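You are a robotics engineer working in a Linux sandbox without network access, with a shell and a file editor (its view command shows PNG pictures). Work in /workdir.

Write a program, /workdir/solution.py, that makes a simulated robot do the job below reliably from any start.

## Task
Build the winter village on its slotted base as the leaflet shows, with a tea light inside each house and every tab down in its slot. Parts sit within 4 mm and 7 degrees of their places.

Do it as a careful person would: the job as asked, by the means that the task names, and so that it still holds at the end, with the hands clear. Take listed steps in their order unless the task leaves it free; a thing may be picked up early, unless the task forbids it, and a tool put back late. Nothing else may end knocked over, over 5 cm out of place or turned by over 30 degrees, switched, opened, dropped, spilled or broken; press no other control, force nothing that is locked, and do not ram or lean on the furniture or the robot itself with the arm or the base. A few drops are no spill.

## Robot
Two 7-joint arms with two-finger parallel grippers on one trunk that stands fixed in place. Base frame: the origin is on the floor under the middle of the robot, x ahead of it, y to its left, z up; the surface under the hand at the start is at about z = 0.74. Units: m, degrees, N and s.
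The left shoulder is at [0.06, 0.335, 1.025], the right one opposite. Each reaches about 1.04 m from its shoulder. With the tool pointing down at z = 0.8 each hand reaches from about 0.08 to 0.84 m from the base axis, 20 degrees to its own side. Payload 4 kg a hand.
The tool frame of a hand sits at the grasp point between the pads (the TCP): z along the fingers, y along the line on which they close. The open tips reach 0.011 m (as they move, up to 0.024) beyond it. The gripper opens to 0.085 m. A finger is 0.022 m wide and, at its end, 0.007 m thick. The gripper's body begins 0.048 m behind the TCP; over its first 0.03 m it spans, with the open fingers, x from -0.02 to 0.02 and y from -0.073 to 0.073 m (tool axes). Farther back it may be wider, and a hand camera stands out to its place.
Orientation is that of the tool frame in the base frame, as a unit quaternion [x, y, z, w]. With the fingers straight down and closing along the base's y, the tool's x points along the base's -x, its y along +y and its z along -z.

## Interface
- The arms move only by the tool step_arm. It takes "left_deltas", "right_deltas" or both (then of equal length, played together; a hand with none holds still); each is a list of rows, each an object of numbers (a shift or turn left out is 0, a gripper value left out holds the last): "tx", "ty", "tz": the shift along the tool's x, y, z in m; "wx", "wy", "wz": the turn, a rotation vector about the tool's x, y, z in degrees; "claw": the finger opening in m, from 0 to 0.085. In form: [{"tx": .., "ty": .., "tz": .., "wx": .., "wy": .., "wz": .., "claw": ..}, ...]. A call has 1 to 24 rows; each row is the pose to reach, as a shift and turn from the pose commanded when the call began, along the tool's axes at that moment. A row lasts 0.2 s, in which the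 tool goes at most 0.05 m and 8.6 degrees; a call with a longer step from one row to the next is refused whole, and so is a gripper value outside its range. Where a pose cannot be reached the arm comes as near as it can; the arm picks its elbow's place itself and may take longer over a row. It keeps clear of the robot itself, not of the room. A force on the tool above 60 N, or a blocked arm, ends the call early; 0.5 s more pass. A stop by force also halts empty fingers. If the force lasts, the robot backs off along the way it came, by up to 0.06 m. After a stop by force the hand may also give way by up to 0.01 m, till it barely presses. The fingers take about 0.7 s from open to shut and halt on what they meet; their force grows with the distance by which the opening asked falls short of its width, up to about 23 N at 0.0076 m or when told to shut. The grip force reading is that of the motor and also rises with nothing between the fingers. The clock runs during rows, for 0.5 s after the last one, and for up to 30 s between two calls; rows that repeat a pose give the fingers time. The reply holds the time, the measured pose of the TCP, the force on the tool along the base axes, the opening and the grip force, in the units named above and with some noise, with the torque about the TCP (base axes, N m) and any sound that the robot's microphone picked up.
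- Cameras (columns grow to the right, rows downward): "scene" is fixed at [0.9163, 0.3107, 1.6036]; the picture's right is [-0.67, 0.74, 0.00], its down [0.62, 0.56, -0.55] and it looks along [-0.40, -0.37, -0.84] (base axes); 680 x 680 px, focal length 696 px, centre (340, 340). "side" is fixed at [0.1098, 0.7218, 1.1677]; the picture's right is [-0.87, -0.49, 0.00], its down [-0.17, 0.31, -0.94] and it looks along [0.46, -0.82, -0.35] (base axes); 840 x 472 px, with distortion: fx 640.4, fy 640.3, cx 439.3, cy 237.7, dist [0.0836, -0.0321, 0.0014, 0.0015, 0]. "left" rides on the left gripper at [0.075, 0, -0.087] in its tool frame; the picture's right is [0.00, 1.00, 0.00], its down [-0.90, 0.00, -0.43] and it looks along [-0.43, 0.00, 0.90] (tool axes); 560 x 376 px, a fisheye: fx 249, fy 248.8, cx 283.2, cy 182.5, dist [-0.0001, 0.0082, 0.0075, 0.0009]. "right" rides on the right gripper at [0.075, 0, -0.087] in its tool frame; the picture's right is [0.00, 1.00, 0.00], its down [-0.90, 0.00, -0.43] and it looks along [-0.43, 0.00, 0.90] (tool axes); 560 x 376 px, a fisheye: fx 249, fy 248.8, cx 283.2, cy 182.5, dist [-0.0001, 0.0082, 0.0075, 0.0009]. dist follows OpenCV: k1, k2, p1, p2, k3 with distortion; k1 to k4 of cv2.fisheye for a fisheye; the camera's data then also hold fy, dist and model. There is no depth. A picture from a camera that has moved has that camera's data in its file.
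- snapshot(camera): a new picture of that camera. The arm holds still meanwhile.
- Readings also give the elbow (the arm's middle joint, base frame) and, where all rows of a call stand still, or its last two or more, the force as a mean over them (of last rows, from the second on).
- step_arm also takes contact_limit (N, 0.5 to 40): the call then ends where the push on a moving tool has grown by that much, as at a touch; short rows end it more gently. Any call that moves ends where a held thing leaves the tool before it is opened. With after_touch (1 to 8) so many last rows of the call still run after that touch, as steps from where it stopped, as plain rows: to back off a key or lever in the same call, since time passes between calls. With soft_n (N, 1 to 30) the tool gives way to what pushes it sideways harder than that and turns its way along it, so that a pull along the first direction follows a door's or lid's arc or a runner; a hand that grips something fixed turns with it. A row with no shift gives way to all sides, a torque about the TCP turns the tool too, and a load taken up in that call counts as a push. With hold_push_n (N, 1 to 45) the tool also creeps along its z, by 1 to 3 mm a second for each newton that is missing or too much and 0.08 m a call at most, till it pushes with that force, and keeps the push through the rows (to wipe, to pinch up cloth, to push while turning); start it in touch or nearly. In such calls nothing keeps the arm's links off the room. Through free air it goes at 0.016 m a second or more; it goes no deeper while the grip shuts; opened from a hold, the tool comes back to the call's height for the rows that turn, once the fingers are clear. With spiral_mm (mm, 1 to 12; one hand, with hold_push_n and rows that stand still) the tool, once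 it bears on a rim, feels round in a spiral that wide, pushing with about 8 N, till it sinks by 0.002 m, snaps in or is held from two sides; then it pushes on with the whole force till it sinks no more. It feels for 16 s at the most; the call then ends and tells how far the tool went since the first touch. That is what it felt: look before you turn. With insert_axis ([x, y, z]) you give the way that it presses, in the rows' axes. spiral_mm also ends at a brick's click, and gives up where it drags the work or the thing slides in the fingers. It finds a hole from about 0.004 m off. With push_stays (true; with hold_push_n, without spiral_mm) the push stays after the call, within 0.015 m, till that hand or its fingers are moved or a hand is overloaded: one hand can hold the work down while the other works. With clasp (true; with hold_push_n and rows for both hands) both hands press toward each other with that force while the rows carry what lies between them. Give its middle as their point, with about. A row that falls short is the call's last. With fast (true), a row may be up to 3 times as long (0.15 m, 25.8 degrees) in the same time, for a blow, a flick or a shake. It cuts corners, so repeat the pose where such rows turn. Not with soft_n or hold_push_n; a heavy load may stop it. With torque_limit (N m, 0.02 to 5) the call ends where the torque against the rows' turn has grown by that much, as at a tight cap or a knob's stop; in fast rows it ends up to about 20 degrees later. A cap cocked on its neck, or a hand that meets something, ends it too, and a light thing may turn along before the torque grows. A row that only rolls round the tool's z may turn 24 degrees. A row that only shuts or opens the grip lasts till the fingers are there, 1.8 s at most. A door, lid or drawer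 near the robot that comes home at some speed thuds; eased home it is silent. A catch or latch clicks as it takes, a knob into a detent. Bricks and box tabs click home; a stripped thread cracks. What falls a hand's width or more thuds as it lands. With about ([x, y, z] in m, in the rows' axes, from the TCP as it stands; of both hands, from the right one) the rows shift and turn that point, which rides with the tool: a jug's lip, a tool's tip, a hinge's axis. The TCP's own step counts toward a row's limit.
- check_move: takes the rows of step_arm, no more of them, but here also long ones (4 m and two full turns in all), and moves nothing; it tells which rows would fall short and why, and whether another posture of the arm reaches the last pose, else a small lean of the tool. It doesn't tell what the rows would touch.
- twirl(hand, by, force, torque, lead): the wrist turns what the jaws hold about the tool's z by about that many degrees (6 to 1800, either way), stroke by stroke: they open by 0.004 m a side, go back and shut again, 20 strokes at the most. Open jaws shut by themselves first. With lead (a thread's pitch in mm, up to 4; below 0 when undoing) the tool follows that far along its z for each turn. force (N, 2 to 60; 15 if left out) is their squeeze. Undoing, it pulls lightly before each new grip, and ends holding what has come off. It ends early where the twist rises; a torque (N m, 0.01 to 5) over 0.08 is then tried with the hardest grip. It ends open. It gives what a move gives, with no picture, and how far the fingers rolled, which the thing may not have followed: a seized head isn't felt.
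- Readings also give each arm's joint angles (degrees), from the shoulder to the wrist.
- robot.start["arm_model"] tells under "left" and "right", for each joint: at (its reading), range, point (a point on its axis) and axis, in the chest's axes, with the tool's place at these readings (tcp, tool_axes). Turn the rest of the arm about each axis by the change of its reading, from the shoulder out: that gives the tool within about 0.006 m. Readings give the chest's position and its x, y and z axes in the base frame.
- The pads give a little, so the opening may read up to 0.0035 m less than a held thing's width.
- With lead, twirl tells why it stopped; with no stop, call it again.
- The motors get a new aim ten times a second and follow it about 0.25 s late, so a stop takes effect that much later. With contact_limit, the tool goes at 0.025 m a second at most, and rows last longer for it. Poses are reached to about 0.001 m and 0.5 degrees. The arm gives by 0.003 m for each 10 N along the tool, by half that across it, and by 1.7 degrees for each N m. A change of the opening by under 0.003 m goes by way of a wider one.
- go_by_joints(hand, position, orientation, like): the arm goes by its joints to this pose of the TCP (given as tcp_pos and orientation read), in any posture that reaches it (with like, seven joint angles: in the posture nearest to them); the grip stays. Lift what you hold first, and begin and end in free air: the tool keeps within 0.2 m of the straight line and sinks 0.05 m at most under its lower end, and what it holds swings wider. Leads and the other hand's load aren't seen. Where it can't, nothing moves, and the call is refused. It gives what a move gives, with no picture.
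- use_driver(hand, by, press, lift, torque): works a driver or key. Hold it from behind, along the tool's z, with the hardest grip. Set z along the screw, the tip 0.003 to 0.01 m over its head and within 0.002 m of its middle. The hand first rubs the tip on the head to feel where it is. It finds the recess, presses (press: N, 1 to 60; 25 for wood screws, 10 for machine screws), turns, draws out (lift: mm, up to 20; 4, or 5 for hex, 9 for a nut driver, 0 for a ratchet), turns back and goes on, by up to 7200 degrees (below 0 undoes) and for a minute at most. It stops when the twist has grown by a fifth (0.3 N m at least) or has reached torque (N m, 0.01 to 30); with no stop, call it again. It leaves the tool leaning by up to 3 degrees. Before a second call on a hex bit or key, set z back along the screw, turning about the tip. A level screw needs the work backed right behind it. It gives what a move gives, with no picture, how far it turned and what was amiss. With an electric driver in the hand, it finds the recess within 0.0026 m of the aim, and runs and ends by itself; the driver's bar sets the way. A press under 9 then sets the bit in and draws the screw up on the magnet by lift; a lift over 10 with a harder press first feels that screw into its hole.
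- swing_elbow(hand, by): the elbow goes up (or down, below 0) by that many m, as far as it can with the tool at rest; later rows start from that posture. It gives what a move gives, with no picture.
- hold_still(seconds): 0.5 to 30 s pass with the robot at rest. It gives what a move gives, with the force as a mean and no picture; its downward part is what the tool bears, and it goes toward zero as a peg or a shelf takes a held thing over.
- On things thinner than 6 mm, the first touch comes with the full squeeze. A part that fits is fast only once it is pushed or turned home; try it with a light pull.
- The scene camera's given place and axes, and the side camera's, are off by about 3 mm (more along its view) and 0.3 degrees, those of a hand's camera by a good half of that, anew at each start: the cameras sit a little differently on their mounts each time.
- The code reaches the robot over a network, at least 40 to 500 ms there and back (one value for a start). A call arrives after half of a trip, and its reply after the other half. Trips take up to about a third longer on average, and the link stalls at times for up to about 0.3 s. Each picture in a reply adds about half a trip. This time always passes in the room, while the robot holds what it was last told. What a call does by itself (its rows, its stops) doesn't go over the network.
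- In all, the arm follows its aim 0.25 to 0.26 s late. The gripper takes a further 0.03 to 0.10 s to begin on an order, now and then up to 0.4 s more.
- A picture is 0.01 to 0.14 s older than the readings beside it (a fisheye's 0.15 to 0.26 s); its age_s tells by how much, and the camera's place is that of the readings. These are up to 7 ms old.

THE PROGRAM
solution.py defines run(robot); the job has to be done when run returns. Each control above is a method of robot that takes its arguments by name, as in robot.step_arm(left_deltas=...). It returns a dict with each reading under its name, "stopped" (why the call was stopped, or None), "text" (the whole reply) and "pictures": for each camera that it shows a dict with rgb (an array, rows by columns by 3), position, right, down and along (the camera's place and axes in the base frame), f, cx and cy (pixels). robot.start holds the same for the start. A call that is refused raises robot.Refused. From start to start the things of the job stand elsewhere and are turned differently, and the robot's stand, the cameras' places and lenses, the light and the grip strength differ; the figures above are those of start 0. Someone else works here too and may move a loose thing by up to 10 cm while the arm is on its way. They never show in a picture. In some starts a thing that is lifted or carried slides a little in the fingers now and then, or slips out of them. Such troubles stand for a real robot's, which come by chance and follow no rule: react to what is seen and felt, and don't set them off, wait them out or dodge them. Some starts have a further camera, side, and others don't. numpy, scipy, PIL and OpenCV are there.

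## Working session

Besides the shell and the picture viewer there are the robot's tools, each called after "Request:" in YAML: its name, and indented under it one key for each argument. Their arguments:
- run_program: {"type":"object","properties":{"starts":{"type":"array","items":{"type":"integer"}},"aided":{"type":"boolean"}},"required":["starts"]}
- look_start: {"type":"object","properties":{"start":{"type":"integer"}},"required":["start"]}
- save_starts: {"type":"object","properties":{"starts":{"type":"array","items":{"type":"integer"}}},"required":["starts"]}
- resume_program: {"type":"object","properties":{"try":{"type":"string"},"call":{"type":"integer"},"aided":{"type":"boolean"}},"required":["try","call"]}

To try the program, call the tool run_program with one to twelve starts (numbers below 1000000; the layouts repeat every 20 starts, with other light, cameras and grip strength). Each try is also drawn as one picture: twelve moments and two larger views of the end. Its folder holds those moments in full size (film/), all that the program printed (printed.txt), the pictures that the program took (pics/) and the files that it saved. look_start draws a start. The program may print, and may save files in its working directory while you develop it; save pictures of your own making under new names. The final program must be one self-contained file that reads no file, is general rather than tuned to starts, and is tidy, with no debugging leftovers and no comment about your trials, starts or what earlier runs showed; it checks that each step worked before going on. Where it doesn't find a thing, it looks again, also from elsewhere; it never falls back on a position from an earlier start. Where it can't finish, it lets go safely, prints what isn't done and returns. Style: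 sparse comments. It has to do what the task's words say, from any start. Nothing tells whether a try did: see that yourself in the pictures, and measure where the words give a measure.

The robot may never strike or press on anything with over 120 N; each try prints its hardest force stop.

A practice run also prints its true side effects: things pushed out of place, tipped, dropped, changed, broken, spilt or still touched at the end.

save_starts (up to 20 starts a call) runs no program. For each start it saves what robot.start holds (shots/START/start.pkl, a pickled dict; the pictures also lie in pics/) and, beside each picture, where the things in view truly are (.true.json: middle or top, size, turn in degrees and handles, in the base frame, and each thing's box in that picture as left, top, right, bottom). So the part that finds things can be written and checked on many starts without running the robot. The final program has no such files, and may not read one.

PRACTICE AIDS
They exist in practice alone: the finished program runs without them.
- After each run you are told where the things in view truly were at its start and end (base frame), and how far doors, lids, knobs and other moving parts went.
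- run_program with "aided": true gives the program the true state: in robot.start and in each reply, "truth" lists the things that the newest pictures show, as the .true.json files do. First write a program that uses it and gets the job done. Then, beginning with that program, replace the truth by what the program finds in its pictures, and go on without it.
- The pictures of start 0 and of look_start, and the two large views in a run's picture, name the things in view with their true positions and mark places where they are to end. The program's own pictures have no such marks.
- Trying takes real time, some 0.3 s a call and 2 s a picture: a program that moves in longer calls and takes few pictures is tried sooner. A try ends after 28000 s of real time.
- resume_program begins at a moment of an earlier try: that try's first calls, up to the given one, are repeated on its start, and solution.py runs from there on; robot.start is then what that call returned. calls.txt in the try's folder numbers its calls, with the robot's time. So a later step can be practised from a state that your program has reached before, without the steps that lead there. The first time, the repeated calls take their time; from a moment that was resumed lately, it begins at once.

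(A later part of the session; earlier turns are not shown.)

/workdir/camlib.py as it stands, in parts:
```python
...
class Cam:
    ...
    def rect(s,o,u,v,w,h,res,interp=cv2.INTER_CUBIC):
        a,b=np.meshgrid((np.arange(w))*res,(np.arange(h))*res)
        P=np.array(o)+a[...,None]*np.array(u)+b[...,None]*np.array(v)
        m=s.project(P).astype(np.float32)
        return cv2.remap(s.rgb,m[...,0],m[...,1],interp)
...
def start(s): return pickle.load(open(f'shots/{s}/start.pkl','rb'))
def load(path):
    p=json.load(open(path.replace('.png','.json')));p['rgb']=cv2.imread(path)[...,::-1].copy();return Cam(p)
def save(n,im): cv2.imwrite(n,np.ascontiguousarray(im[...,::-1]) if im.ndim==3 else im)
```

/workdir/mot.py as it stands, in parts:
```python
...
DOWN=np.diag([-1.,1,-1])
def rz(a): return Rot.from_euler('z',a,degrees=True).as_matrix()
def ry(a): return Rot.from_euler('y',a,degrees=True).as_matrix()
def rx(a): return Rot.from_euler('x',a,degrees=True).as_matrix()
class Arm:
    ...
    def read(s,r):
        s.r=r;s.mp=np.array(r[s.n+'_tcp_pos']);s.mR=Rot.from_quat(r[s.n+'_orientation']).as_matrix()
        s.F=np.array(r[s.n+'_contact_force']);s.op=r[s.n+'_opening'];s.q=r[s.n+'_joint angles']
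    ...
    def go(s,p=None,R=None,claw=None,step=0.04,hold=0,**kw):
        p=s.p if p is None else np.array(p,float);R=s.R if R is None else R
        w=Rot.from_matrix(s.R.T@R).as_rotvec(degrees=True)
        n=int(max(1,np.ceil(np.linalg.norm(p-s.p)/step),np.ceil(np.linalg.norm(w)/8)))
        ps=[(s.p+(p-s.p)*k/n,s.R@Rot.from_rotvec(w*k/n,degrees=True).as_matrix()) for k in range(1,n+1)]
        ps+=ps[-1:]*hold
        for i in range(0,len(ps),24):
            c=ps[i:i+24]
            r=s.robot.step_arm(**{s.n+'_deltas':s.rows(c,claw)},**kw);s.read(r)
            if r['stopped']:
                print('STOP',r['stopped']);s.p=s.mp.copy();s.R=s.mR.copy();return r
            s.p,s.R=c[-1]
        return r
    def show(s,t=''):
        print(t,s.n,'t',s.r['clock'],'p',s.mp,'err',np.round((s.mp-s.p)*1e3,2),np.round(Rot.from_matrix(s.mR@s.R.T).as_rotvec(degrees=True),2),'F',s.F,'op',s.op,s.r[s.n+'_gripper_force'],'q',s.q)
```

View /workdir/v/a.png

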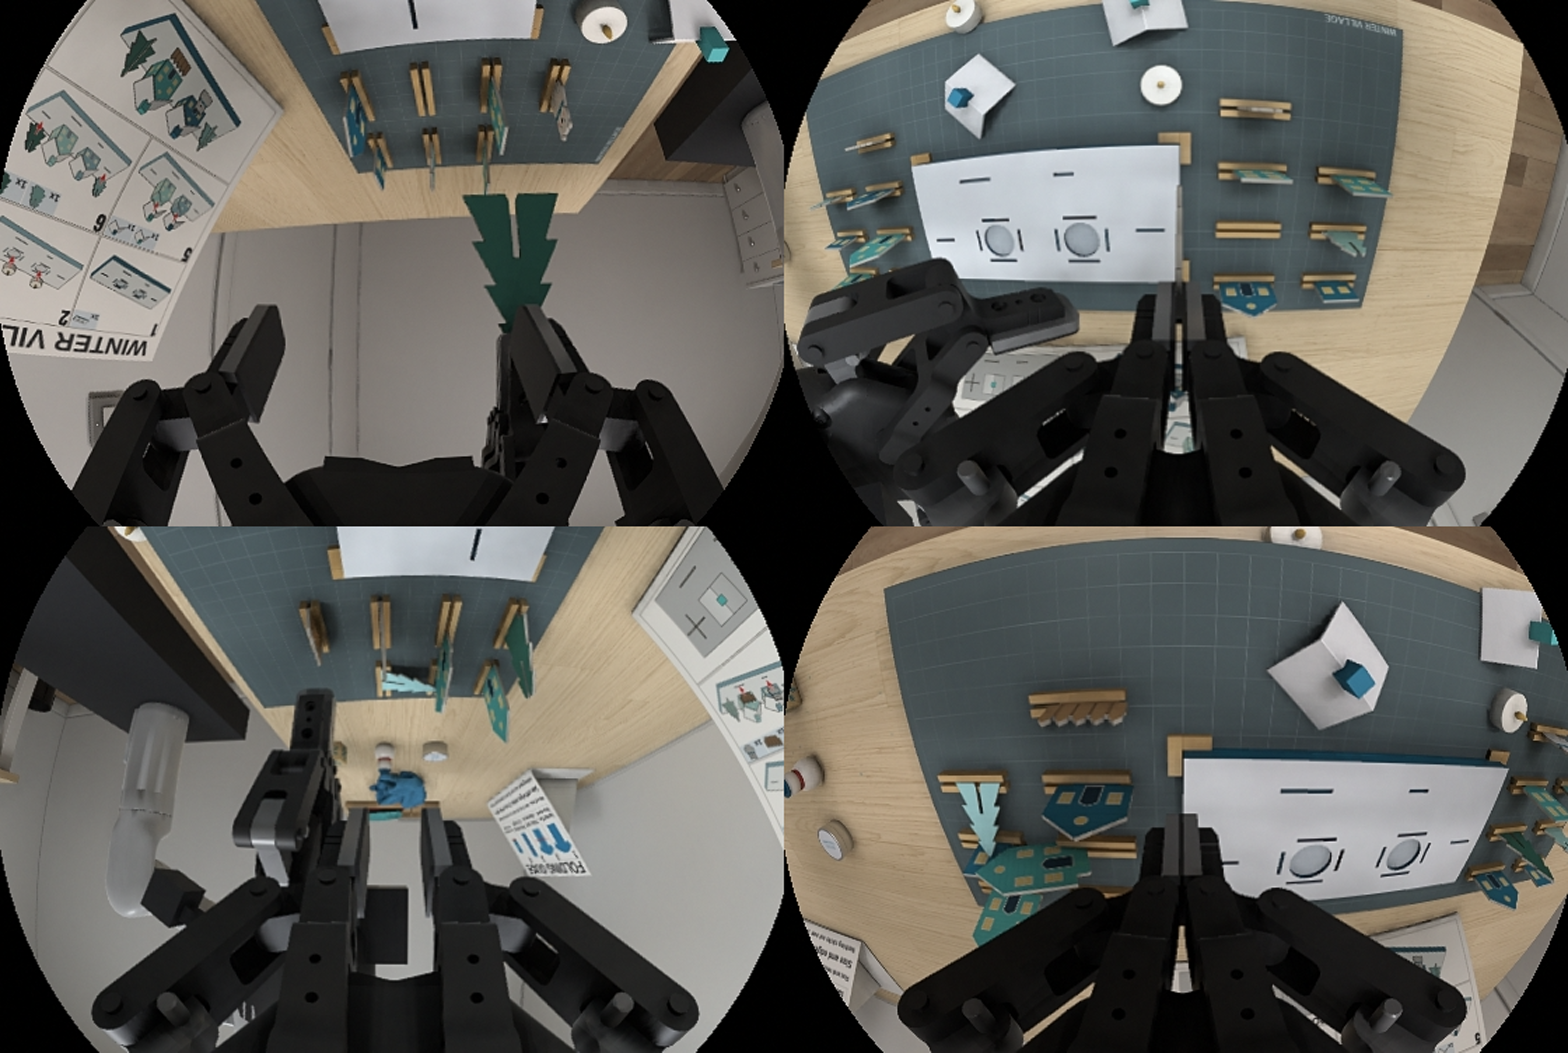

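```bash
cd /workdir; cat > showparts.py <<'E'
from camlib import *
import glob,sys
from scipy.spatial.transform import Rotation as Rot
P=pickle.load(open(sys.argv[1],'rb'))
ims=[]
for n in sys.argv[2:]:
    h,g,r,a,b=P[n]
    c=Cam(list(a['pictures'].values())[0])
    p=np.array(r[h+'_tcp_pos']);R=Rot.from_quat(r[h+'_orientation']).as_matrix()
    H=g[h+'_tcp_pos'][2]-0.748
    o=p+R@np.array([-0.032,0,H-0.095])
    im=c.rect(o,R[:,0],R[:,2],640,1000,0.0001).copy()
    im=np.clip(im*1.5,0,255).astype(np.uint8)
    for z in range(0,100,5):
        cv2.line(im,(0,950-z*10),(640,950-z*10),(255,0,0) if z%10==0 else (255,160,160),1);cv2.putText(im,str(z),(0,948-z*10),0,0.5,(0,0,0))
    for x in range(-30,31,10): cv2.line(im,(320+x*10,0),(320+x*10,1000),(255,0,0),1)
    ims.append(im)
save('v/a.png',np.hstack(ims))
E
python3 showparts.py runs/004_start6/parts.pkl bear tside tcrown; cp v/a.png v/b.png;  python3 showparts.py runs/004_start6/parts.pkl bgable sfoot bside
```

```text
(no output)
```

View /workdir/v/b.png

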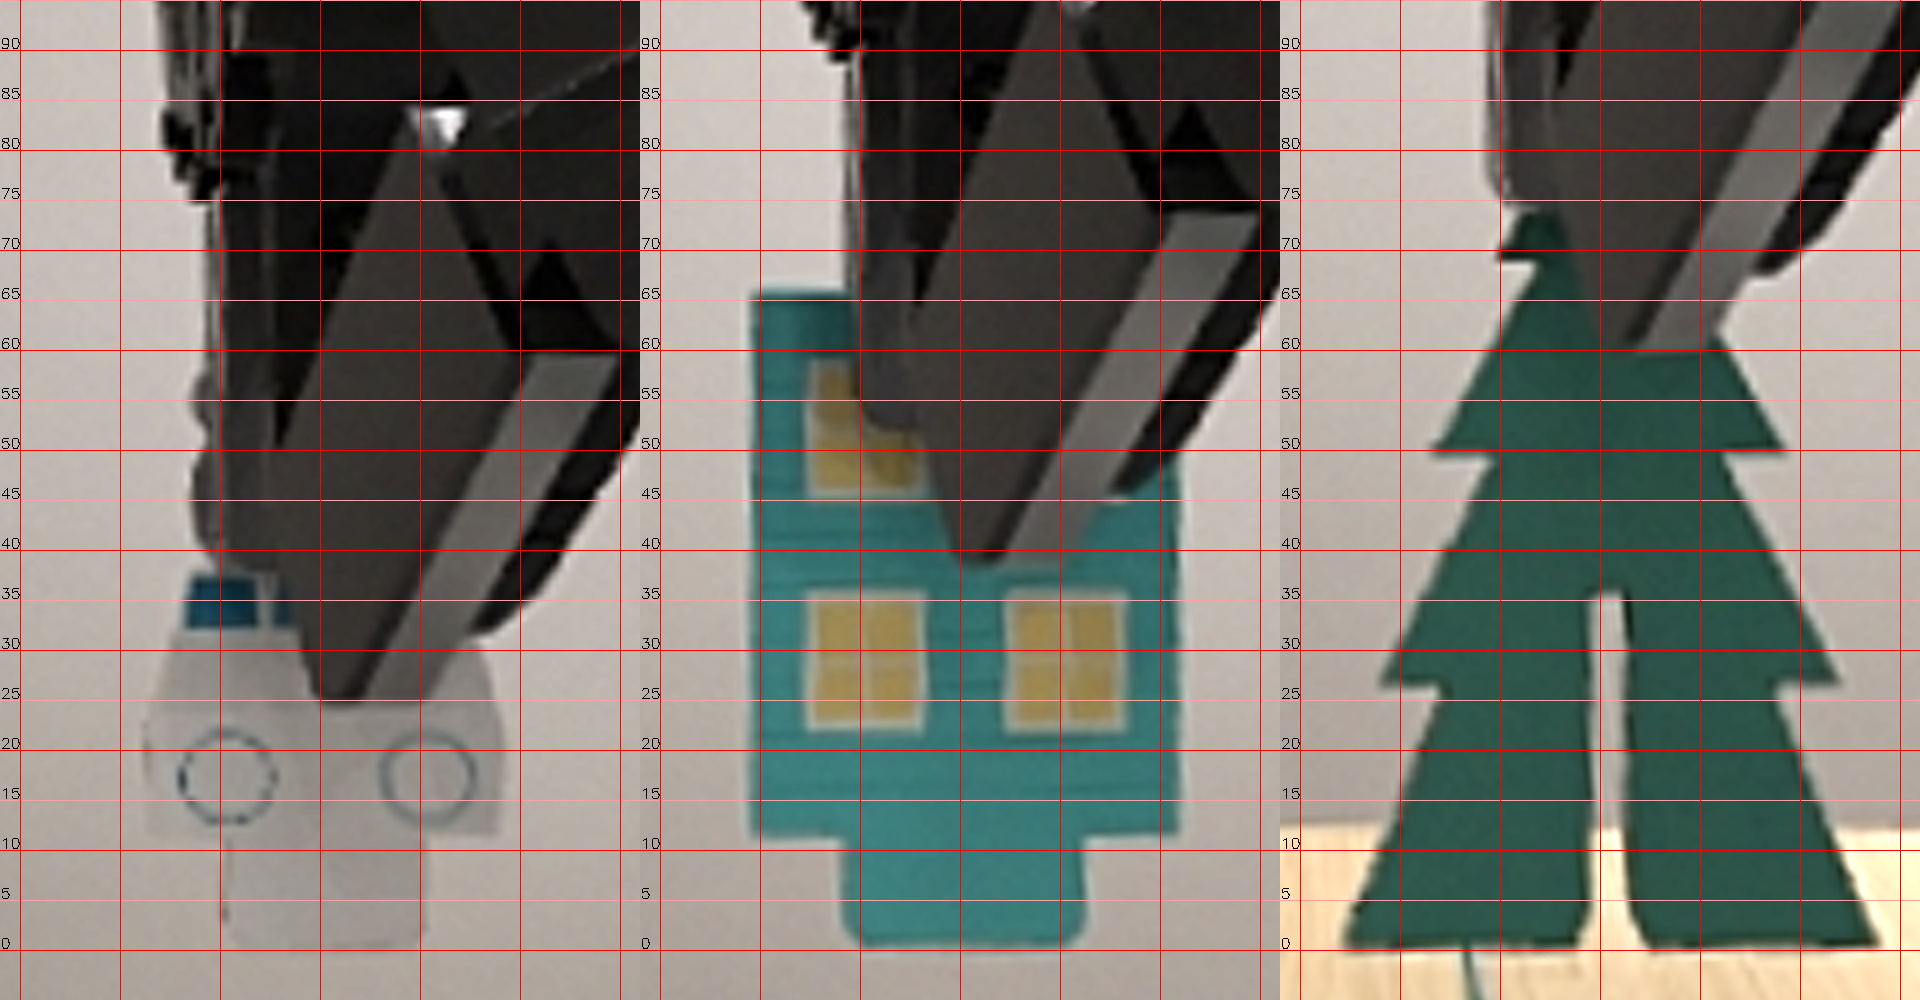

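View /workdir/v/a.png

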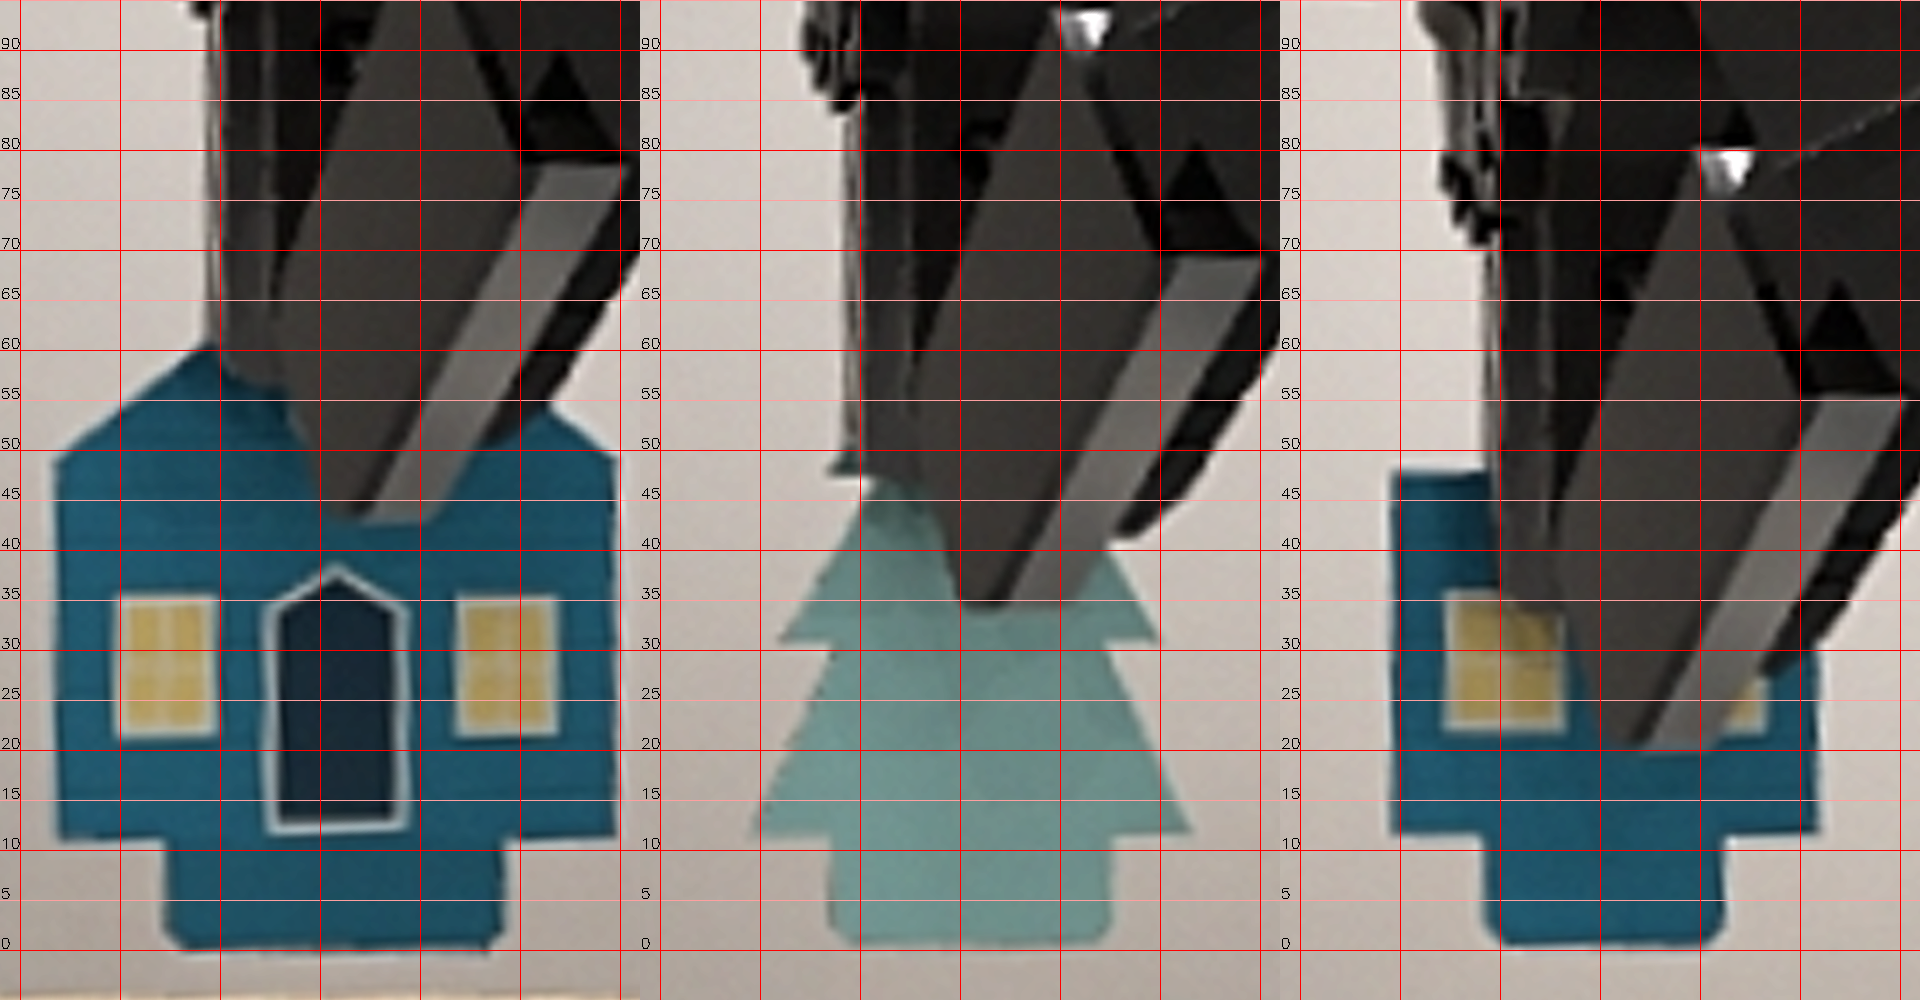

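```bash
cd /workdir
python3 - <<'E'
s=open('mot.py').read()
s=s.replace("""            s.p,s.R=c[-1]
""","""            s.p,s.R=c[-1]
            if np.linalg.norm(s.mp-s.p)>0.004 or 'hold_push_n' in kw or 'soft_n' in kw:
                print('OFF',s.n,s.mp-s.p,extra(r));s.p=s.mp.copy();s.R=s.mR.copy()
""")
s+='''
STD=('stopped','text','clock','tcp_pos','orientation','contact_force','wrist_torque','opening','gripper_force','joint angles','elbow','chest position','chest axes','truth','pictures','z of')
def extra(r): return {k:v for k,v in r.items() if not k.endswith(STD)}
'''
open('mot.py','w').write(s)
E
cat mot.py > solution.py; cat >> solution.py <<'E'
def run(robot):
    L=Arm(robot,'left');R=Arm(robot,'right')
    t=[x for x in robot.start['truth'] if x['name']=='tall fir crown'][0]['centre']
    K=np.array([round(t[0],2)-0.02,round(t[1],2)-0.22,0])
    log=open('log.txt','w')
    def e(A,t,T):
        print(t,A.r['clock'],'rel',np.round((A.mp-T)*1e3,1),A.F,A.r[A.n+'_wrist_torque'],A.op,(A.r['stopped'] or '')[:200] if 'as much' not in str(A.r['stopped']) else 'touch',extra(A.r),file=log)
    H=L
    R.go(K+[0,-0.3,1.0])
    p=K+[0.08,0.32,0.796+0.01]
    H.go([p[0],p[1],0.92],rz(90)@DOWN,claw=0.02);H.go(p,step=0.02);H.go(claw=0.0);e(H,'grip',p)
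    H.go([p[0],p[1],0.92],step=0.02)
    T=K+[0.022,0.0785,p[2]+0.018]
    H.go([T[0],T[1],0.92],DOWN)
    for dx,dy in [(0,0),(0,.5),(0,-.5),(0,1),(0,-1),(0,1.5),(0,-1.5),(0,2),(0,-2),(1.5,0),(-1.5,0),(3,0),(-3,0)]:
        o=np.array([dx,dy,0])*1e-3
        H.go(T+o+[0,0,0.003],DOWN,step=0.01);H.go(H.p+(T+o+[0,0,0.003]-H.mp)*0.7);e(H,f'\nabove {dx} {dy}',T)
        H.go(H.p+[0,0,-0.016],step=0.002,contact_limit=5);e(H,'down',T)
        H.go(H.p+[0,0,0.014],step=0.005)
    for dx,dy in [(0,2),(3,-2)]:
        o=np.array([dx,dy,0])*1e-3
        H.go(T+o+[0,0,0.001],DOWN,step=0.01);e(H,f'\nabove {dx} {dy}',T)
        H.go(hold=9,hold_push_n=10,spiral_mm=4);e(H,'spiral',T)
        H.go(H.p+[0,0,0.014],step=0.005)
    print(H.r['text'],file=log)
    log.close()
E
```

```text
(no output)
```

Request:
run_program:
  starts: [6]
  aided: true

```text
start 6: the program ran to its end; ended at 91 s after 64 calls; force stops 0; side effects: vl blue side is still touched; picture: runs/005_start6/film.png
truly, at the start (base frame, m): blue gable wall middle [0.561, 0.31, 0.783], turned -90.0 degrees; blue side wall middle [0.501, -0.23, 0.772], turned -90.0 degrees; blue gable wall middle [0.441, -0.13, 0.783], turned -90.0 degrees; blue side wall middle [0.561, 0.41, 0.772], turned -90.0 degrees; blue chimney roof middle [0.353, 0.035, 0.771], turned -43.0 degrees; battery tea light middle [0.36, 0.224, 0.764], turned 121.0 degrees; teal gable wall middle [0.502, -0.13, 0.794], turned -90.0 degrees; teal side wall middle [0.441, 0.31, 0.781], turned -90.0 degrees; teal gable wall middle [0.562, -0.23, 0.794], turned -90.0 degrees; teal side wall middle [0.441, 0.41, 0.781], turned -90.0 degrees; teal chimney roof middle [0.284, 0.207, 0.774], turned 103.0 degrees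; battery tea light middle [0.26, 0.022, 0.76], turned -144.0 degrees; tall fir foot middle [0.562, -0.13, 0.788], turned -90.0 degrees; tall fir crown middle [0.5, 0.31, 0.792], turned -90.0 degrees; short fir foot middle [0.501, 0.41, 0.778], turned -90.0 degrees; short fir crown middle [0.44, -0.23, 0.78], turned -90.0 degrees
truly, at the end (base frame, m): blue gable wall middle [0.562, 0.31, 0.783], turned -90.0 degrees; blue side wall middle [0.501, -0.23, 0.772], turned -90.0 degrees; blue gable wall middle [0.442, -0.13, 0.783], turned -90.0 degrees; blue side wall middle [0.506, 0.169, 0.793], turned -180.0 degrees; blue chimney roof middle [0.353, 0.035, 0.771], turned -43.0 degrees; battery tea light middle [0.36, 0.224, 0.764], turned 121.0 degrees; teal gable wall middle [0.502, -0.13, 0.794], turned -90.0 degrees; teal side wall middle [0.442, 0.31, 0.781], turned -90.0 degrees; teal gable wall middle [0.562, -0.23, 0.794], turned -90.0 degrees; teal side wall middle [0.442, 0.41, 0.781], turned -90.0 degrees; teal chimney roof middle [0.284, 0.207, 0.774], turned 103.0 degrees; battery tea light middle [0.26, 0.022, 0.76], turned -144.0 degrees; tall fir foot middle [0.562, -0.13, 0.788], turned -90.0 degrees; tall fir crown middle [0.5, 0.31, 0.792], turned -90.0 degrees; short fir foot middle [0.501, 0.41, 0.778], turned -90.0 degrees; short fir crown middle [0.44, -0.23, 0.78], turned -90.0 degrees
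STOP stopped in row 5 (left hand): the force on the tool changed by as much as was asked; the commanded pose now lies on the row's line, as far along as the tool got
STOP stopped in row 6 (left hand): the force on the tool changed by as much as was asked; the commanded pose now lies on the row's line, as far along as the tool got
STOP stopped in row 5 (left hand): the force on the tool changed by as much as was asked; the commanded pose now lies on the row's line, as far along as the tool got
STOP stopped in row 6 (left hand): the force on the tool changed by as much as was asked; the commanded pose now lies on the row's line, as far along as the tool got
STOP stopped in row 5 (left hand): the force on the tool changed by as much as was asked; the commanded pose now lies on the row's line, as far along as the tool got
STOP stopped in row 4 (left hand): the force on the tool changed by as much as was asked; the commanded pose now lies on the row's line, as far along as the tool got
STOP stopped in row 5 (left hand): the force on the tool changed by as much as was asked; the commanded pose now lies on the row's line, as far along as the tool got
STOP stopped in row 5 (left hand): the force on the tool changed by as much as was asked; the commanded pose now lies on the row's line, as far along as the tool got
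STOP stopped in row 5 (left hand): the force on the tool changed by as much as was asked; the commanded pose now lies on the row's line, as far along as the tool got
STOP stopped in row 5 (left hand): the force on the tool changed by as much as was asked; the commanded pose now lies on the row's line, as far along as the tool got
STOP stopped in row 4 (left hand): the force on the tool changed by as much as was asked; the commanded pose now lies on the row's line, as far along as the tool got
STOP stopped in row 4 (left hand): the force on the tool changed by as much as was asked; the commanded pose now lies on the row's line, as far along as the tool got
STOP stopped in row 5 (left hand): the force on the tool changed by as much as was asked; the commanded pose now lies on the row's line, as far along as the tool got
STOP stopped in row 10 (left hand): it sank and bears again, or is held from two sides; the commanded pose is now the measured one
STOP stopped in row 10 (left hand): it sank and bears again, or is held from two sides; the commanded pose is now the measured one
```

```bash
cd /workdir; cat $(ls -d runs/* | tail -1)/log.txt | grep -v '^left_\|^right_\|^chest'
```

```text
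grip 6.7 rel [-0.3 -0.5 -0.9] [ 0.6 -0.8 -0.3] [0.0, 0.01, 0.01] 0.0027  {'left_mean force': [-0.06, 0.14, -0.22], 'right_mean force': [-0.12, -0.03, 0.0]}

above 0 0 15.7 rel [-0.4 -0.2  2.5] [ 1.2 -0.6  0.8] [-0.06, -0.01, -0.02] 0.0027  {}
down 17.3 rel [-0.3 -0.1 -0.9] [0.2 0.3 0.5] [-0.01, -0.01, -0.02] 0.0027 touch {'stopped in row 5 (left hand)': "the force on the tool changed by as much as was asked; the commanded pose now lies on the row's line, as far along as the tool got"}

above 0 0.5 21.0 rel [0.4 0.4 3.1] [ 1.9 -0.4  0.4] [0.01, -0.02, 0.03] 0.0027  {}
down 22.6 rel [ 0.2  0.7 -1. ] [-0.4  0.2  1.1] [0.01, 0.01, -0.03] 0.0027 touch {'stopped in row 6 (left hand)': "the force on the tool changed by as much as was asked; the commanded pose now lies on the row's line, as far along as the tool got"}

above 0 -0.5 25.6 rel [ 0.6 -0.6  3. ] [-0.3  0.8  0.1] [0.0, 0.0, 0.02] 0.0027  {}
down 27.2 rel [ 0.  -0.6 -1. ] [-0.2  0.1 -0.5] [-0.01, 0.04, 0.03] 0.0027 touch {'stopped in row 5 (left hand)': "the force on the tool changed by as much as was asked; the commanded pose now lies on the row's line, as far along as the tool got"}

above 0 1 30.1 rel [0.  0.6 2.9] [0.4 1.1 0.1] [0.02, -0.02, 0.02] 0.0027  {}
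down 31.9 rel [ 0.1  0.9 -1. ] [-0.5  1.1  1.4] [-0.01, -0.01, 0.0] 0.0027 touch {'stopped in row 6 (left hand)': "the force on the tool changed by as much as was asked; the commanded pose now lies on the row's line, as far along as the tool got"}

above 0 -1 34.8 rel [-0.4 -1.   3.3] [ 0.8 -0.1  0.1] [0.01, 0.0, 0.02] 0.0027  {}
down 36.4 rel [-0.2 -1.  -0.8] [-0.2 -0.1  0.7] [0.0, -0.01, 0.01] 0.0027 touch {'stopped in row 5 (left hand)': "the force on the tool changed by as much as was asked; the commanded pose now lies on the row's line, as far along as the tool got"}

above 0 1.5 39.4 rel [0.4 1.2 3.5] [-0.6  0.9 -0.3] [-0.02, -0.01, 0.03] 0.0027  {}
down 40.7 rel [ 0.6  0.9 -0.8] [ 0.3 -0.1  1.6] [0.0, 0.02, 0.01] 0.0027 touch {'stopped in row 4 (left hand)': "the force on the tool changed by as much as was asked; the commanded pose now lies on the row's line, as far along as the tool got"}

above 0 -1.5 43.6 rel [-0.4 -1.3  3.1] [ 0.1 -0.3 -0.9] [0.01, 0.0, 0.0] 0.0027  {}
down 45.2 rel [-0.6 -2.3 -0.7] [ 0.3 -0.4 -0.2] [0.0, 0.0, 0.0] 0.0027 touch {'stopped in row 5 (left hand)': "the force on the tool changed by as much as was asked; the commanded pose now lies on the row's line, as far along as the tool got"}

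above 0 2 48.3 rel [0.8 2.5 2.9] [0.4 0.2 0. ] [-0.02, -0.01, 0.0] 0.0027  {}
down 49.9 rel [-0.8  1.7 -0.9] [ 0.2 -0.4  0.5] [-0.01, 0.03, 0.0] 0.0027 touch {'stopped in row 5 (left hand)': "the force on the tool changed by as much as was asked; the commanded pose now lies on the row's line, as far along as the tool got"}

above 0 -2 52.8 rel [ 0.4 -1.5  3.1] [-0.8 -0.7  0.3] [0.0, -0.02, 0.02] 0.0027  {}
down 54.4 rel [ 0.5 -1.4 -1. ] [ 0.   0.4 -0.1] [-0.02, -0.01, -0.01] 0.0027 touch {'stopped in row 5 (left hand)': "the force on the tool changed by as much as was asked; the commanded pose now lies on the row's line, as far along as the tool got"}

above 1.5 0 57.3 rel [ 1.3 -0.6  3.5] [0.2 1.2 0.8] [-0.02, -0.02, -0.03] 0.0027  {}
down 59.0 rel [ 1.5 -0.7 -0.7] [0.6 0.3 1.3] [0.0, 0.03, -0.02] 0.0027 touch {'stopped in row 5 (left hand)': "the force on the tool changed by as much as was asked; the commanded pose now lies on the row's line, as far along as the tool got"}

above -1.5 0 61.9 rel [-1.3  0.5  3.5] [0.9 0.1 0.4] [-0.01, 0.01, 0.02] 0.0027  {}
down 63.3 rel [-1.4 -0.6 -0.8] [-0.6 -0.7  0.4] [0.01, -0.01, -0.01] 0.0027 touch {'stopped in row 4 (left hand)': "the force on the tool changed by as much as was asked; the commanded pose now lies on the row's line, as far along as the tool got"}

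above 3 0 66.2 rel [ 3.  -0.1  2.8] [ 0.3 -0.7 -0.3] [0.0, 0.01, 0.02] 0.0027  {}
down 67.6 rel [ 2.7  0.9 -0.6] [ 0.1  0.3 -0.8] [0.01, 0.02, 0.03] 0.0027 touch {'stopped in row 4 (left hand)': "the force on the tool changed by as much as was asked; the commanded pose now lies on the row's line, as far along as the tool got"}

above -3 0 70.6 rel [-3.6 -0.4  2.7] [0.  0.7 0.4] [0.03, -0.05, -0.01] 0.0027  {}
down 72.2 rel [-2.8 -0.5 -0.8] [-1.3  0.7  1. ] [0.02, -0.02, 0.01] 0.0027 touch {'stopped in row 5 (left hand)': "the force on the tool changed by as much as was asked; the commanded pose now lies on the row's line, as far along as the tool got"}

above 0 2 74.3 rel [-0.5  2.3  0.6] [-0.3  0.  -0.7] [0.0, 0.0, 0.02] 0.0027  {}
spiral 82.1 rel [  3.7  -0.6 -11.8] [0.  0.  1.2] [-0.01, -0.01, 0.04] 0.0027 stopped in row 10 (left hand): it sank and bears again, or is held from two sides; the commanded pose is now the measured one {'left_mean force': [-0.39, 0.29, 7.25], 'right_mean force': [0.13, 0.03, 0.04], 'the left tool went since the first touch': [0.0034, -0.0025, -0.0111], 'stopped in row 10 (left hand)': 'it sank and bears again, or is held from two sides; the commanded pose is now the measured one'}

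above 3 -2 84.0 rel [ 2.7 -1.7 -0.3] [ 0.   1.  -0.4] [-0.04, -0.03, 0.03] 0.0027  {}
spiral 90.0 rel [  3.6   1.3 -11.8] [ 0.7 -0.6 -0.6] [-0.03, -0.07, 0.0] 0.0027 stopped in row 10 (left hand): it sank and bears again, or is held from two sides; the commanded pose is now the measured one {'left_mean force': [-0.29, -0.09, 6.74], 'right_mean force': [0.13, -0.01, 0.01], 'the left tool went since the first touch': [0.0, 0.0033, -0.0109], 'stopped in row 10 (left hand)': 'it sank and bears again, or is held from two sides; the commanded pose is now the measured one'}
clock: 91.1
left joints allow a turn about the tool's z of: [70.0, -360.0]
```

```bash
cd /workdir; sed -i "s/print('STOP',r\['stopped'\]);/(print('STOP',r['stopped']) if 'as much' not in r['stopped'] else 0);/" mot.py; cat mot.py > solution.py; cat >> solution.py <<'E'
def run(robot):
    L=Arm(robot,'left');R=Arm(robot,'right')
    TR={x['name']:x for x in robot.start['truth'][::-1]}
    t=TR['tall fir crown']['centre']
    K=np.array([round(t[0],2)-0.02,round(t[1],2)-0.22,0])
    log=open('log.txt','w');pics={}
    def e(A,t):
        print(t,A.r['clock'],'err',np.round((A.mp-A.p)*1e3,1),A.F,A.op,A.q,file=log)
    def turn(A,a,b):
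        for y in np.linspace(a,b,int(abs(b-a)/90)+1)[1:]: A.go(R=rz(y)@DOWN)
    H,V=R,L
    show=K+[-0.03,-0.2,0.99]
    H.go(K+[0,-0.28,0.99]);V.go(K+[0,0.22,0.99])
    turn(V,0,270)
    Rt=rz(270)@ry(-60)@DOWN
    c=show+[0,0.19,-0.03]
    V.go(c-Rt@[0.075,0,-0.087],Rt);e(V,'viewer');vp=V.p.copy();away=vp+[0,0.15,0.05]
    V.go(away)
    for n,x,y,top in [('fence',-.1,-.22,.785),('tgable',.02,-.22,.841),('tfoot',.08,-.22,.828),('scrown',-.04,-.32,.812)]:
        p=K+[x,y,top+0.024-0.012]
        H.go([p[0],p[1],0.99],rz(90)@DOWN,claw=0.02);H.go(p+[0,0,0.03]);H.go(p,step=0.01)
        H.go(claw=0.0);e(H,n+' grip');g=H.r
        H.go(p+[0,0,0.02],step=0.01);H.go([p[0],p[1],0.99])
        H.go(show,DOWN,hold=2);V.go(vp,hold=1)
        pics[n]=(H.n,g,V.r,robot.snapshot(camera=V.n),robot.snapshot(camera=H.n));V.go(away)
        H.go([p[0],p[1],0.99],rz(90)@DOWN);H.go(p+[0,0,0.02]);H.go(p,contact_limit=5,step=0.004);e(H,'back');print(H.mp-p,file=log)
        H.go(claw=0.02);H.go([p[0],p[1],0.99],rz(90)@DOWN)
    for n in ('blue chimney roof','teal chimney roof','battery tea light'):
        t=TR[n];y=(t['yaw']+90+30)%180-30 if 'roof' in n else 0
        V.go(away+[0.1,0.2,0.05])
        p=np.array([*t['centre'][:2],t['foot_top_z'][1]+0.012 if 'roof' in n else 0.748+0.022+0.007])
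        H.go([p[0],p[1],0.95],rz(y/2)@DOWN,claw=0.04 if 'roof' in n else 0.06);H.go(p+[0,0,0.05],rz(y)@DOWN);robot.snapshot(camera=H.n);H.go(p,step=0.01)
        H.go(claw=0.0);e(H,n+' grip');g=H.r;H.go([p[0],p[1],0.95],rz(y/2)@DOWN)
        H.go(show,DOWN);V.go(vp,hold=1)
        for k,Q in enumerate([DOWN,rx(30)@DOWN,rx(30)@rz(45)@DOWN,rz(90)@DOWN]):
            H.go(show+[0,0,0.005],Q,hold=1)
            pics[n[:2]+str(k)]=(H.n,g,H.r,robot.snapshot(camera=V.n),robot.snapshot(camera=H.n) if k==0 else None)
        V.go(away+[0.1,0.2,0.05]);H.go([p[0],p[1],0.95],rz(y)@DOWN);H.go(p+[0,0,0.01]);H.go(p,contact_limit=5);H.go(claw=0.06);H.go([p[0],p[1],0.95],rz(y/2)@DOWN)
    log.close();pickle.dump(pics,open('parts.pkl','wb'))
E
```

```text
(no output)
```

Request:
run_program:
  starts: [6]
  aided: true

```text
start 6: the program ran to its end; ended at 207 s after 143 calls; force stops 0; side effects: none; picture: runs/006_start6/film.png
truly, at the start (base frame, m): blue gable wall middle [0.561, 0.31, 0.783], turned -90.0 degrees; blue side wall middle [0.501, -0.23, 0.772], turned -90.0 degrees; blue gable wall middle [0.441, -0.13, 0.783], turned -90.0 degrees; blue side wall middle [0.561, 0.41, 0.772], turned -90.0 degrees; blue chimney roof middle [0.353, 0.035, 0.771], turned -43.0 degrees; battery tea light middle [0.36, 0.224, 0.764], turned 121.0 degrees; teal gable wall middle [0.502, -0.13, 0.794], turned -90.0 degrees; teal side wall middle [0.441, 0.31, 0.781], turned -90.0 degrees; teal gable wall middle [0.562, -0.23, 0.794], turned -90.0 degrees; teal side wall middle [0.441, 0.41, 0.781], turned -90.0 degrees; teal chimney roof middle [0.284, 0.207, 0.774], turned 103.0 degrees; battery tea light middle [0.26, 0.022, 0.76], turned -144.0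 degrees; tall fir foot middle [0.562, -0.13, 0.788], turned -90.0 degrees; tall fir crown middle [0.5, 0.31, 0.792], turned -90.0 degrees; short fir foot middle [0.501, 0.41, 0.778], turned -90.0 degrees; short fir crown middle [0.44, -0.23, 0.78], turned -90.0 degrees
truly, at the end (base frame, m): blue gable wall middle [0.562, 0.31, 0.783], turned -90.0 degrees; blue side wall middle [0.499, -0.23, 0.772], turned -90.0 degrees; blue gable wall middle [0.442, -0.13, 0.783], turned -90.0 degrees; blue side wall middle [0.561, 0.41, 0.772], turned -90.0 degrees; blue chimney roof middle [0.354, 0.038, 0.771], turned -46.0 degrees; battery tea light middle [0.36, 0.224, 0.764], turned 117.0 degrees; teal gable wall middle [0.504, -0.13, 0.794], turned -90.0 degrees; teal side wall middle [0.441, 0.31, 0.781], turned -90.0 degrees; teal gable wall middle [0.562, -0.23, 0.794], turned -90.0 degrees; teal side wall middle [0.441, 0.41, 0.781], turned -90.0 degrees; teal chimney roof middle [0.282, 0.21, 0.774], turned 100.0 degrees; battery tea light middle [0.26, 0.022, 0.76], turned -144.0 degrees; tall fir foot middle [0.563, -0.13, 0.788], turned -90.0 degrees; tall fir crown middle [0.5, 0.31, 0.792], turned -90.0 degrees; short fir foot middle [0.501, 0.41, 0.778], turned -90.0 degrees; short fir crown middle [0.441, -0.227, 0.79], turned -98.0 degrees
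he shoulder); short by 0.003 m and 5.0 degrees)'}
OFF right [-0.0023 -0.0008 -0.0946] {'right hand out of reach, approached as far as the arm can': 'row 2 (row 2: joint 6, 7 at its end (1 is at the shoulder); short by 0.032 m and 4.0 degrees)'}
OFF right [-0.0623 -0.0008 -0.0925] {'right hand out of reach, approached as far as the arm can': 'row 1 (row 1: joint 6, 7 at its end (1 is at the shoulder); short by 0.036 m and 3.0 degrees)'}
OFF right [-0.0608 -0.0009  0.0261] {'right hand out of reach, approached as far as the arm can': 'row 1 (row 1: joint 6, 7 at its end (1 is at the shoulder); short by 0.033 m and 0.0 degrees)'}
OFF right [-0.0585 -0.002   0.0538] {'right hand out of reach, approached as far as the arm can': 'row 1 (row 1: joint 6, 7 at its end (1 is at the shoulder); short by 0.005 m and 0.0 degrees)'}
OFF right [-0.0566 -0.0028  0.0317] {'right hand out of reach, approached as far as the arm can': 'row 1 (row 1: joint 6, 7 at its end (1 is at the shoulder); short by 0.007 m and 0.0 degrees)'}
OFF right [-0.054  -0.0014 -0.0902] {'right hand out of reach, approached as far as the arm can': 'row 1 (row 1: joint 6, 7 at its end (1 is at the shoulder); short by 0.03 m and 1.0 degrees)'}
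OFF right [-0.0264  0.0046 -0.0004] {'right hand out of reach, approached as far as the arm can': 'row 10 (row 10: joint 6, 7 at its end (1 is at the shoulder); short by 0.007 m and 6.0 degrees)'}
OFF right [-0.005   0.0008  0.0215] {'right hand out of reach, approached as far as the arm can': 'row 4 (row 4: joint 6, 7 at its end (1 is at the shoulder); short by 0.023 m and 0.0 degrees)'}
OFF right [-0.0017 -0.0006 -0.1388] {'right hand out of reach, approached as far as the arm can': 'row 1 (row 1: joint 7 at its end (1 is at the shoulder); short by 0.034 m and 5.0 degrees)'}
OFF right [ 0.1114  0.0928 -0.1324] {'right hand out of reach, approached as far as the arm can': 'row 1 (row 1: joint 7 at its end (1 is at the shoulder); short by 0.023 m and 3.0 degrees)'}
OFF right [-1.30e-03  1.03e-02 -1.00e-04] {'right hand out of reach, approached as far as the arm can': 'row 12 (row 12: joint 6, 7 at its end (1 is at the shoulder); short by 0.01 m and 8.0 degrees)'}
OFF right [-0.002   0.0005 -0.0836] {'right hand out of reach, approached as far as the arm can': 'row 2 (row 2: joint 6, 7 at its end (1 is at the shoulder); short by 0.009 m and 1.0 degrees)'}
OFF right [0.0051 0.0073 0.0054] {}
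OFF right [0.0185 0.0104 0.0146] {}
OFF right [0.0186 0.0063 0.0136] {}
```

```bash
cd /workdir; D=$(ls -d runs/* | tail -1); cat $D/log.txt; python3 showparts.py $D/parts.pkl fence tfoot scrown; python3 -c "
from camlib import *
P=pickle.load(open('$D/parts.pkl','rb'))
ims=[]
g=lambda a:list(a['pictures'].values())[0]['rgb']
for n in ('bl','te','ba'):
    ims.append(np.hstack([g(P[n+str(k)][3])[130:310,190:380] for k in range(4)]+[g(P[n+'0'][4])[100:280,190:380]]))
save('v/b.png',cv2.resize(np.clip(np.vstack(ims)*1.4,0,255).astype(np.uint8),None,fx=2,fy=2,interpolation=cv2.INTER_CUBIC))
"
```

```text
viewer 14.9 err [-0.3  0.6  1.3] [ 0.7 -0.5 -0.1] 0.0852 [-6.8, 33.6, -29.0, 112.0, -71.1, 43.6, -48.5]
fence grip 23.8 err [-0.2  0.  -0.2] [-0.4  0.4  0.4] 0.0027 [-13.2, 77.6, -92.0, 117.1, 78.1, 86.0, 166.3]
back 39.6 err [0.4 0.  0.2] [ 0.   0.1 -0.3] 0.0027 [-13.2, 77.6, -92.1, 117.1, 78.1, 86.1, 166.2]
[0.0004 0.     0.0002]
tgable grip 46.1 err [0.1 0.  0.1] [-0.4 -0.5 -0.2] 0.0001 [-8.4, 77.5, -119.5, 95.1, 73.6, 117.4, 175.5]
back 60.1 err [0. 0. 0.] [ 0.3 -0.2  0.8] 0.0001 [-13.2, 80.1, -102.7, 93.3, 79.5, 101.5, 175.3]
[ 0.0007 -0.0016  0.0118]
tfoot grip 65.6 err [0. 0. 0.] [-0.2  0.8 -0.3] 0.0003 [-8.7, 86.9, -117.5, 91.4, 86.4, 117.1, 175.1]
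back 80.0 err [0. 0. 0.] [-0.9  0.   1.6] 0.0003 [-9.4, 86.8, -108.3, 82.1, 89.7, 108.8, 175.5]
[-0.0017 -0.0006  0.0112]
scrown grip 86.4 err [-0.9 -0.2  1.2] [0.9 0.7 0.6] 0.0072 [-27.9, 83.6, -103.0, 113.4, 79.3, 99.7, 163.0]
back 100.9 err [0. 0. 0.] [-0.7 -0.4 -0.6] 0.0026 [-27.0, 84.1, -106.1, 112.0, 78.3, 102.8, 175.0]
[0.0002 0.0019 0.0154]
blue chimney roof grip 111.9 err [-0.9 -0.8 -0.3] [-0.5  0.2 -1.1] 0.0141 [11.5, 75.6, -87.3, 99.1, 76.1, 85.1, 117.7]
teal chimney roof grip 142.4 err [0.3 0.7 0.9] [-0.6  0.   0.4] 0.0141 [38.3, 72.4, -75.6, 72.5, 68.6, 82.2, 85.8]
battery tea light grip 179.3 err [0.5 0.2 0.4] [ 0.3 -0.3  0.3] 0.0356 [38.1, 76.9, -72.3, 60.0, 69.7, 81.9, 85.4]
```

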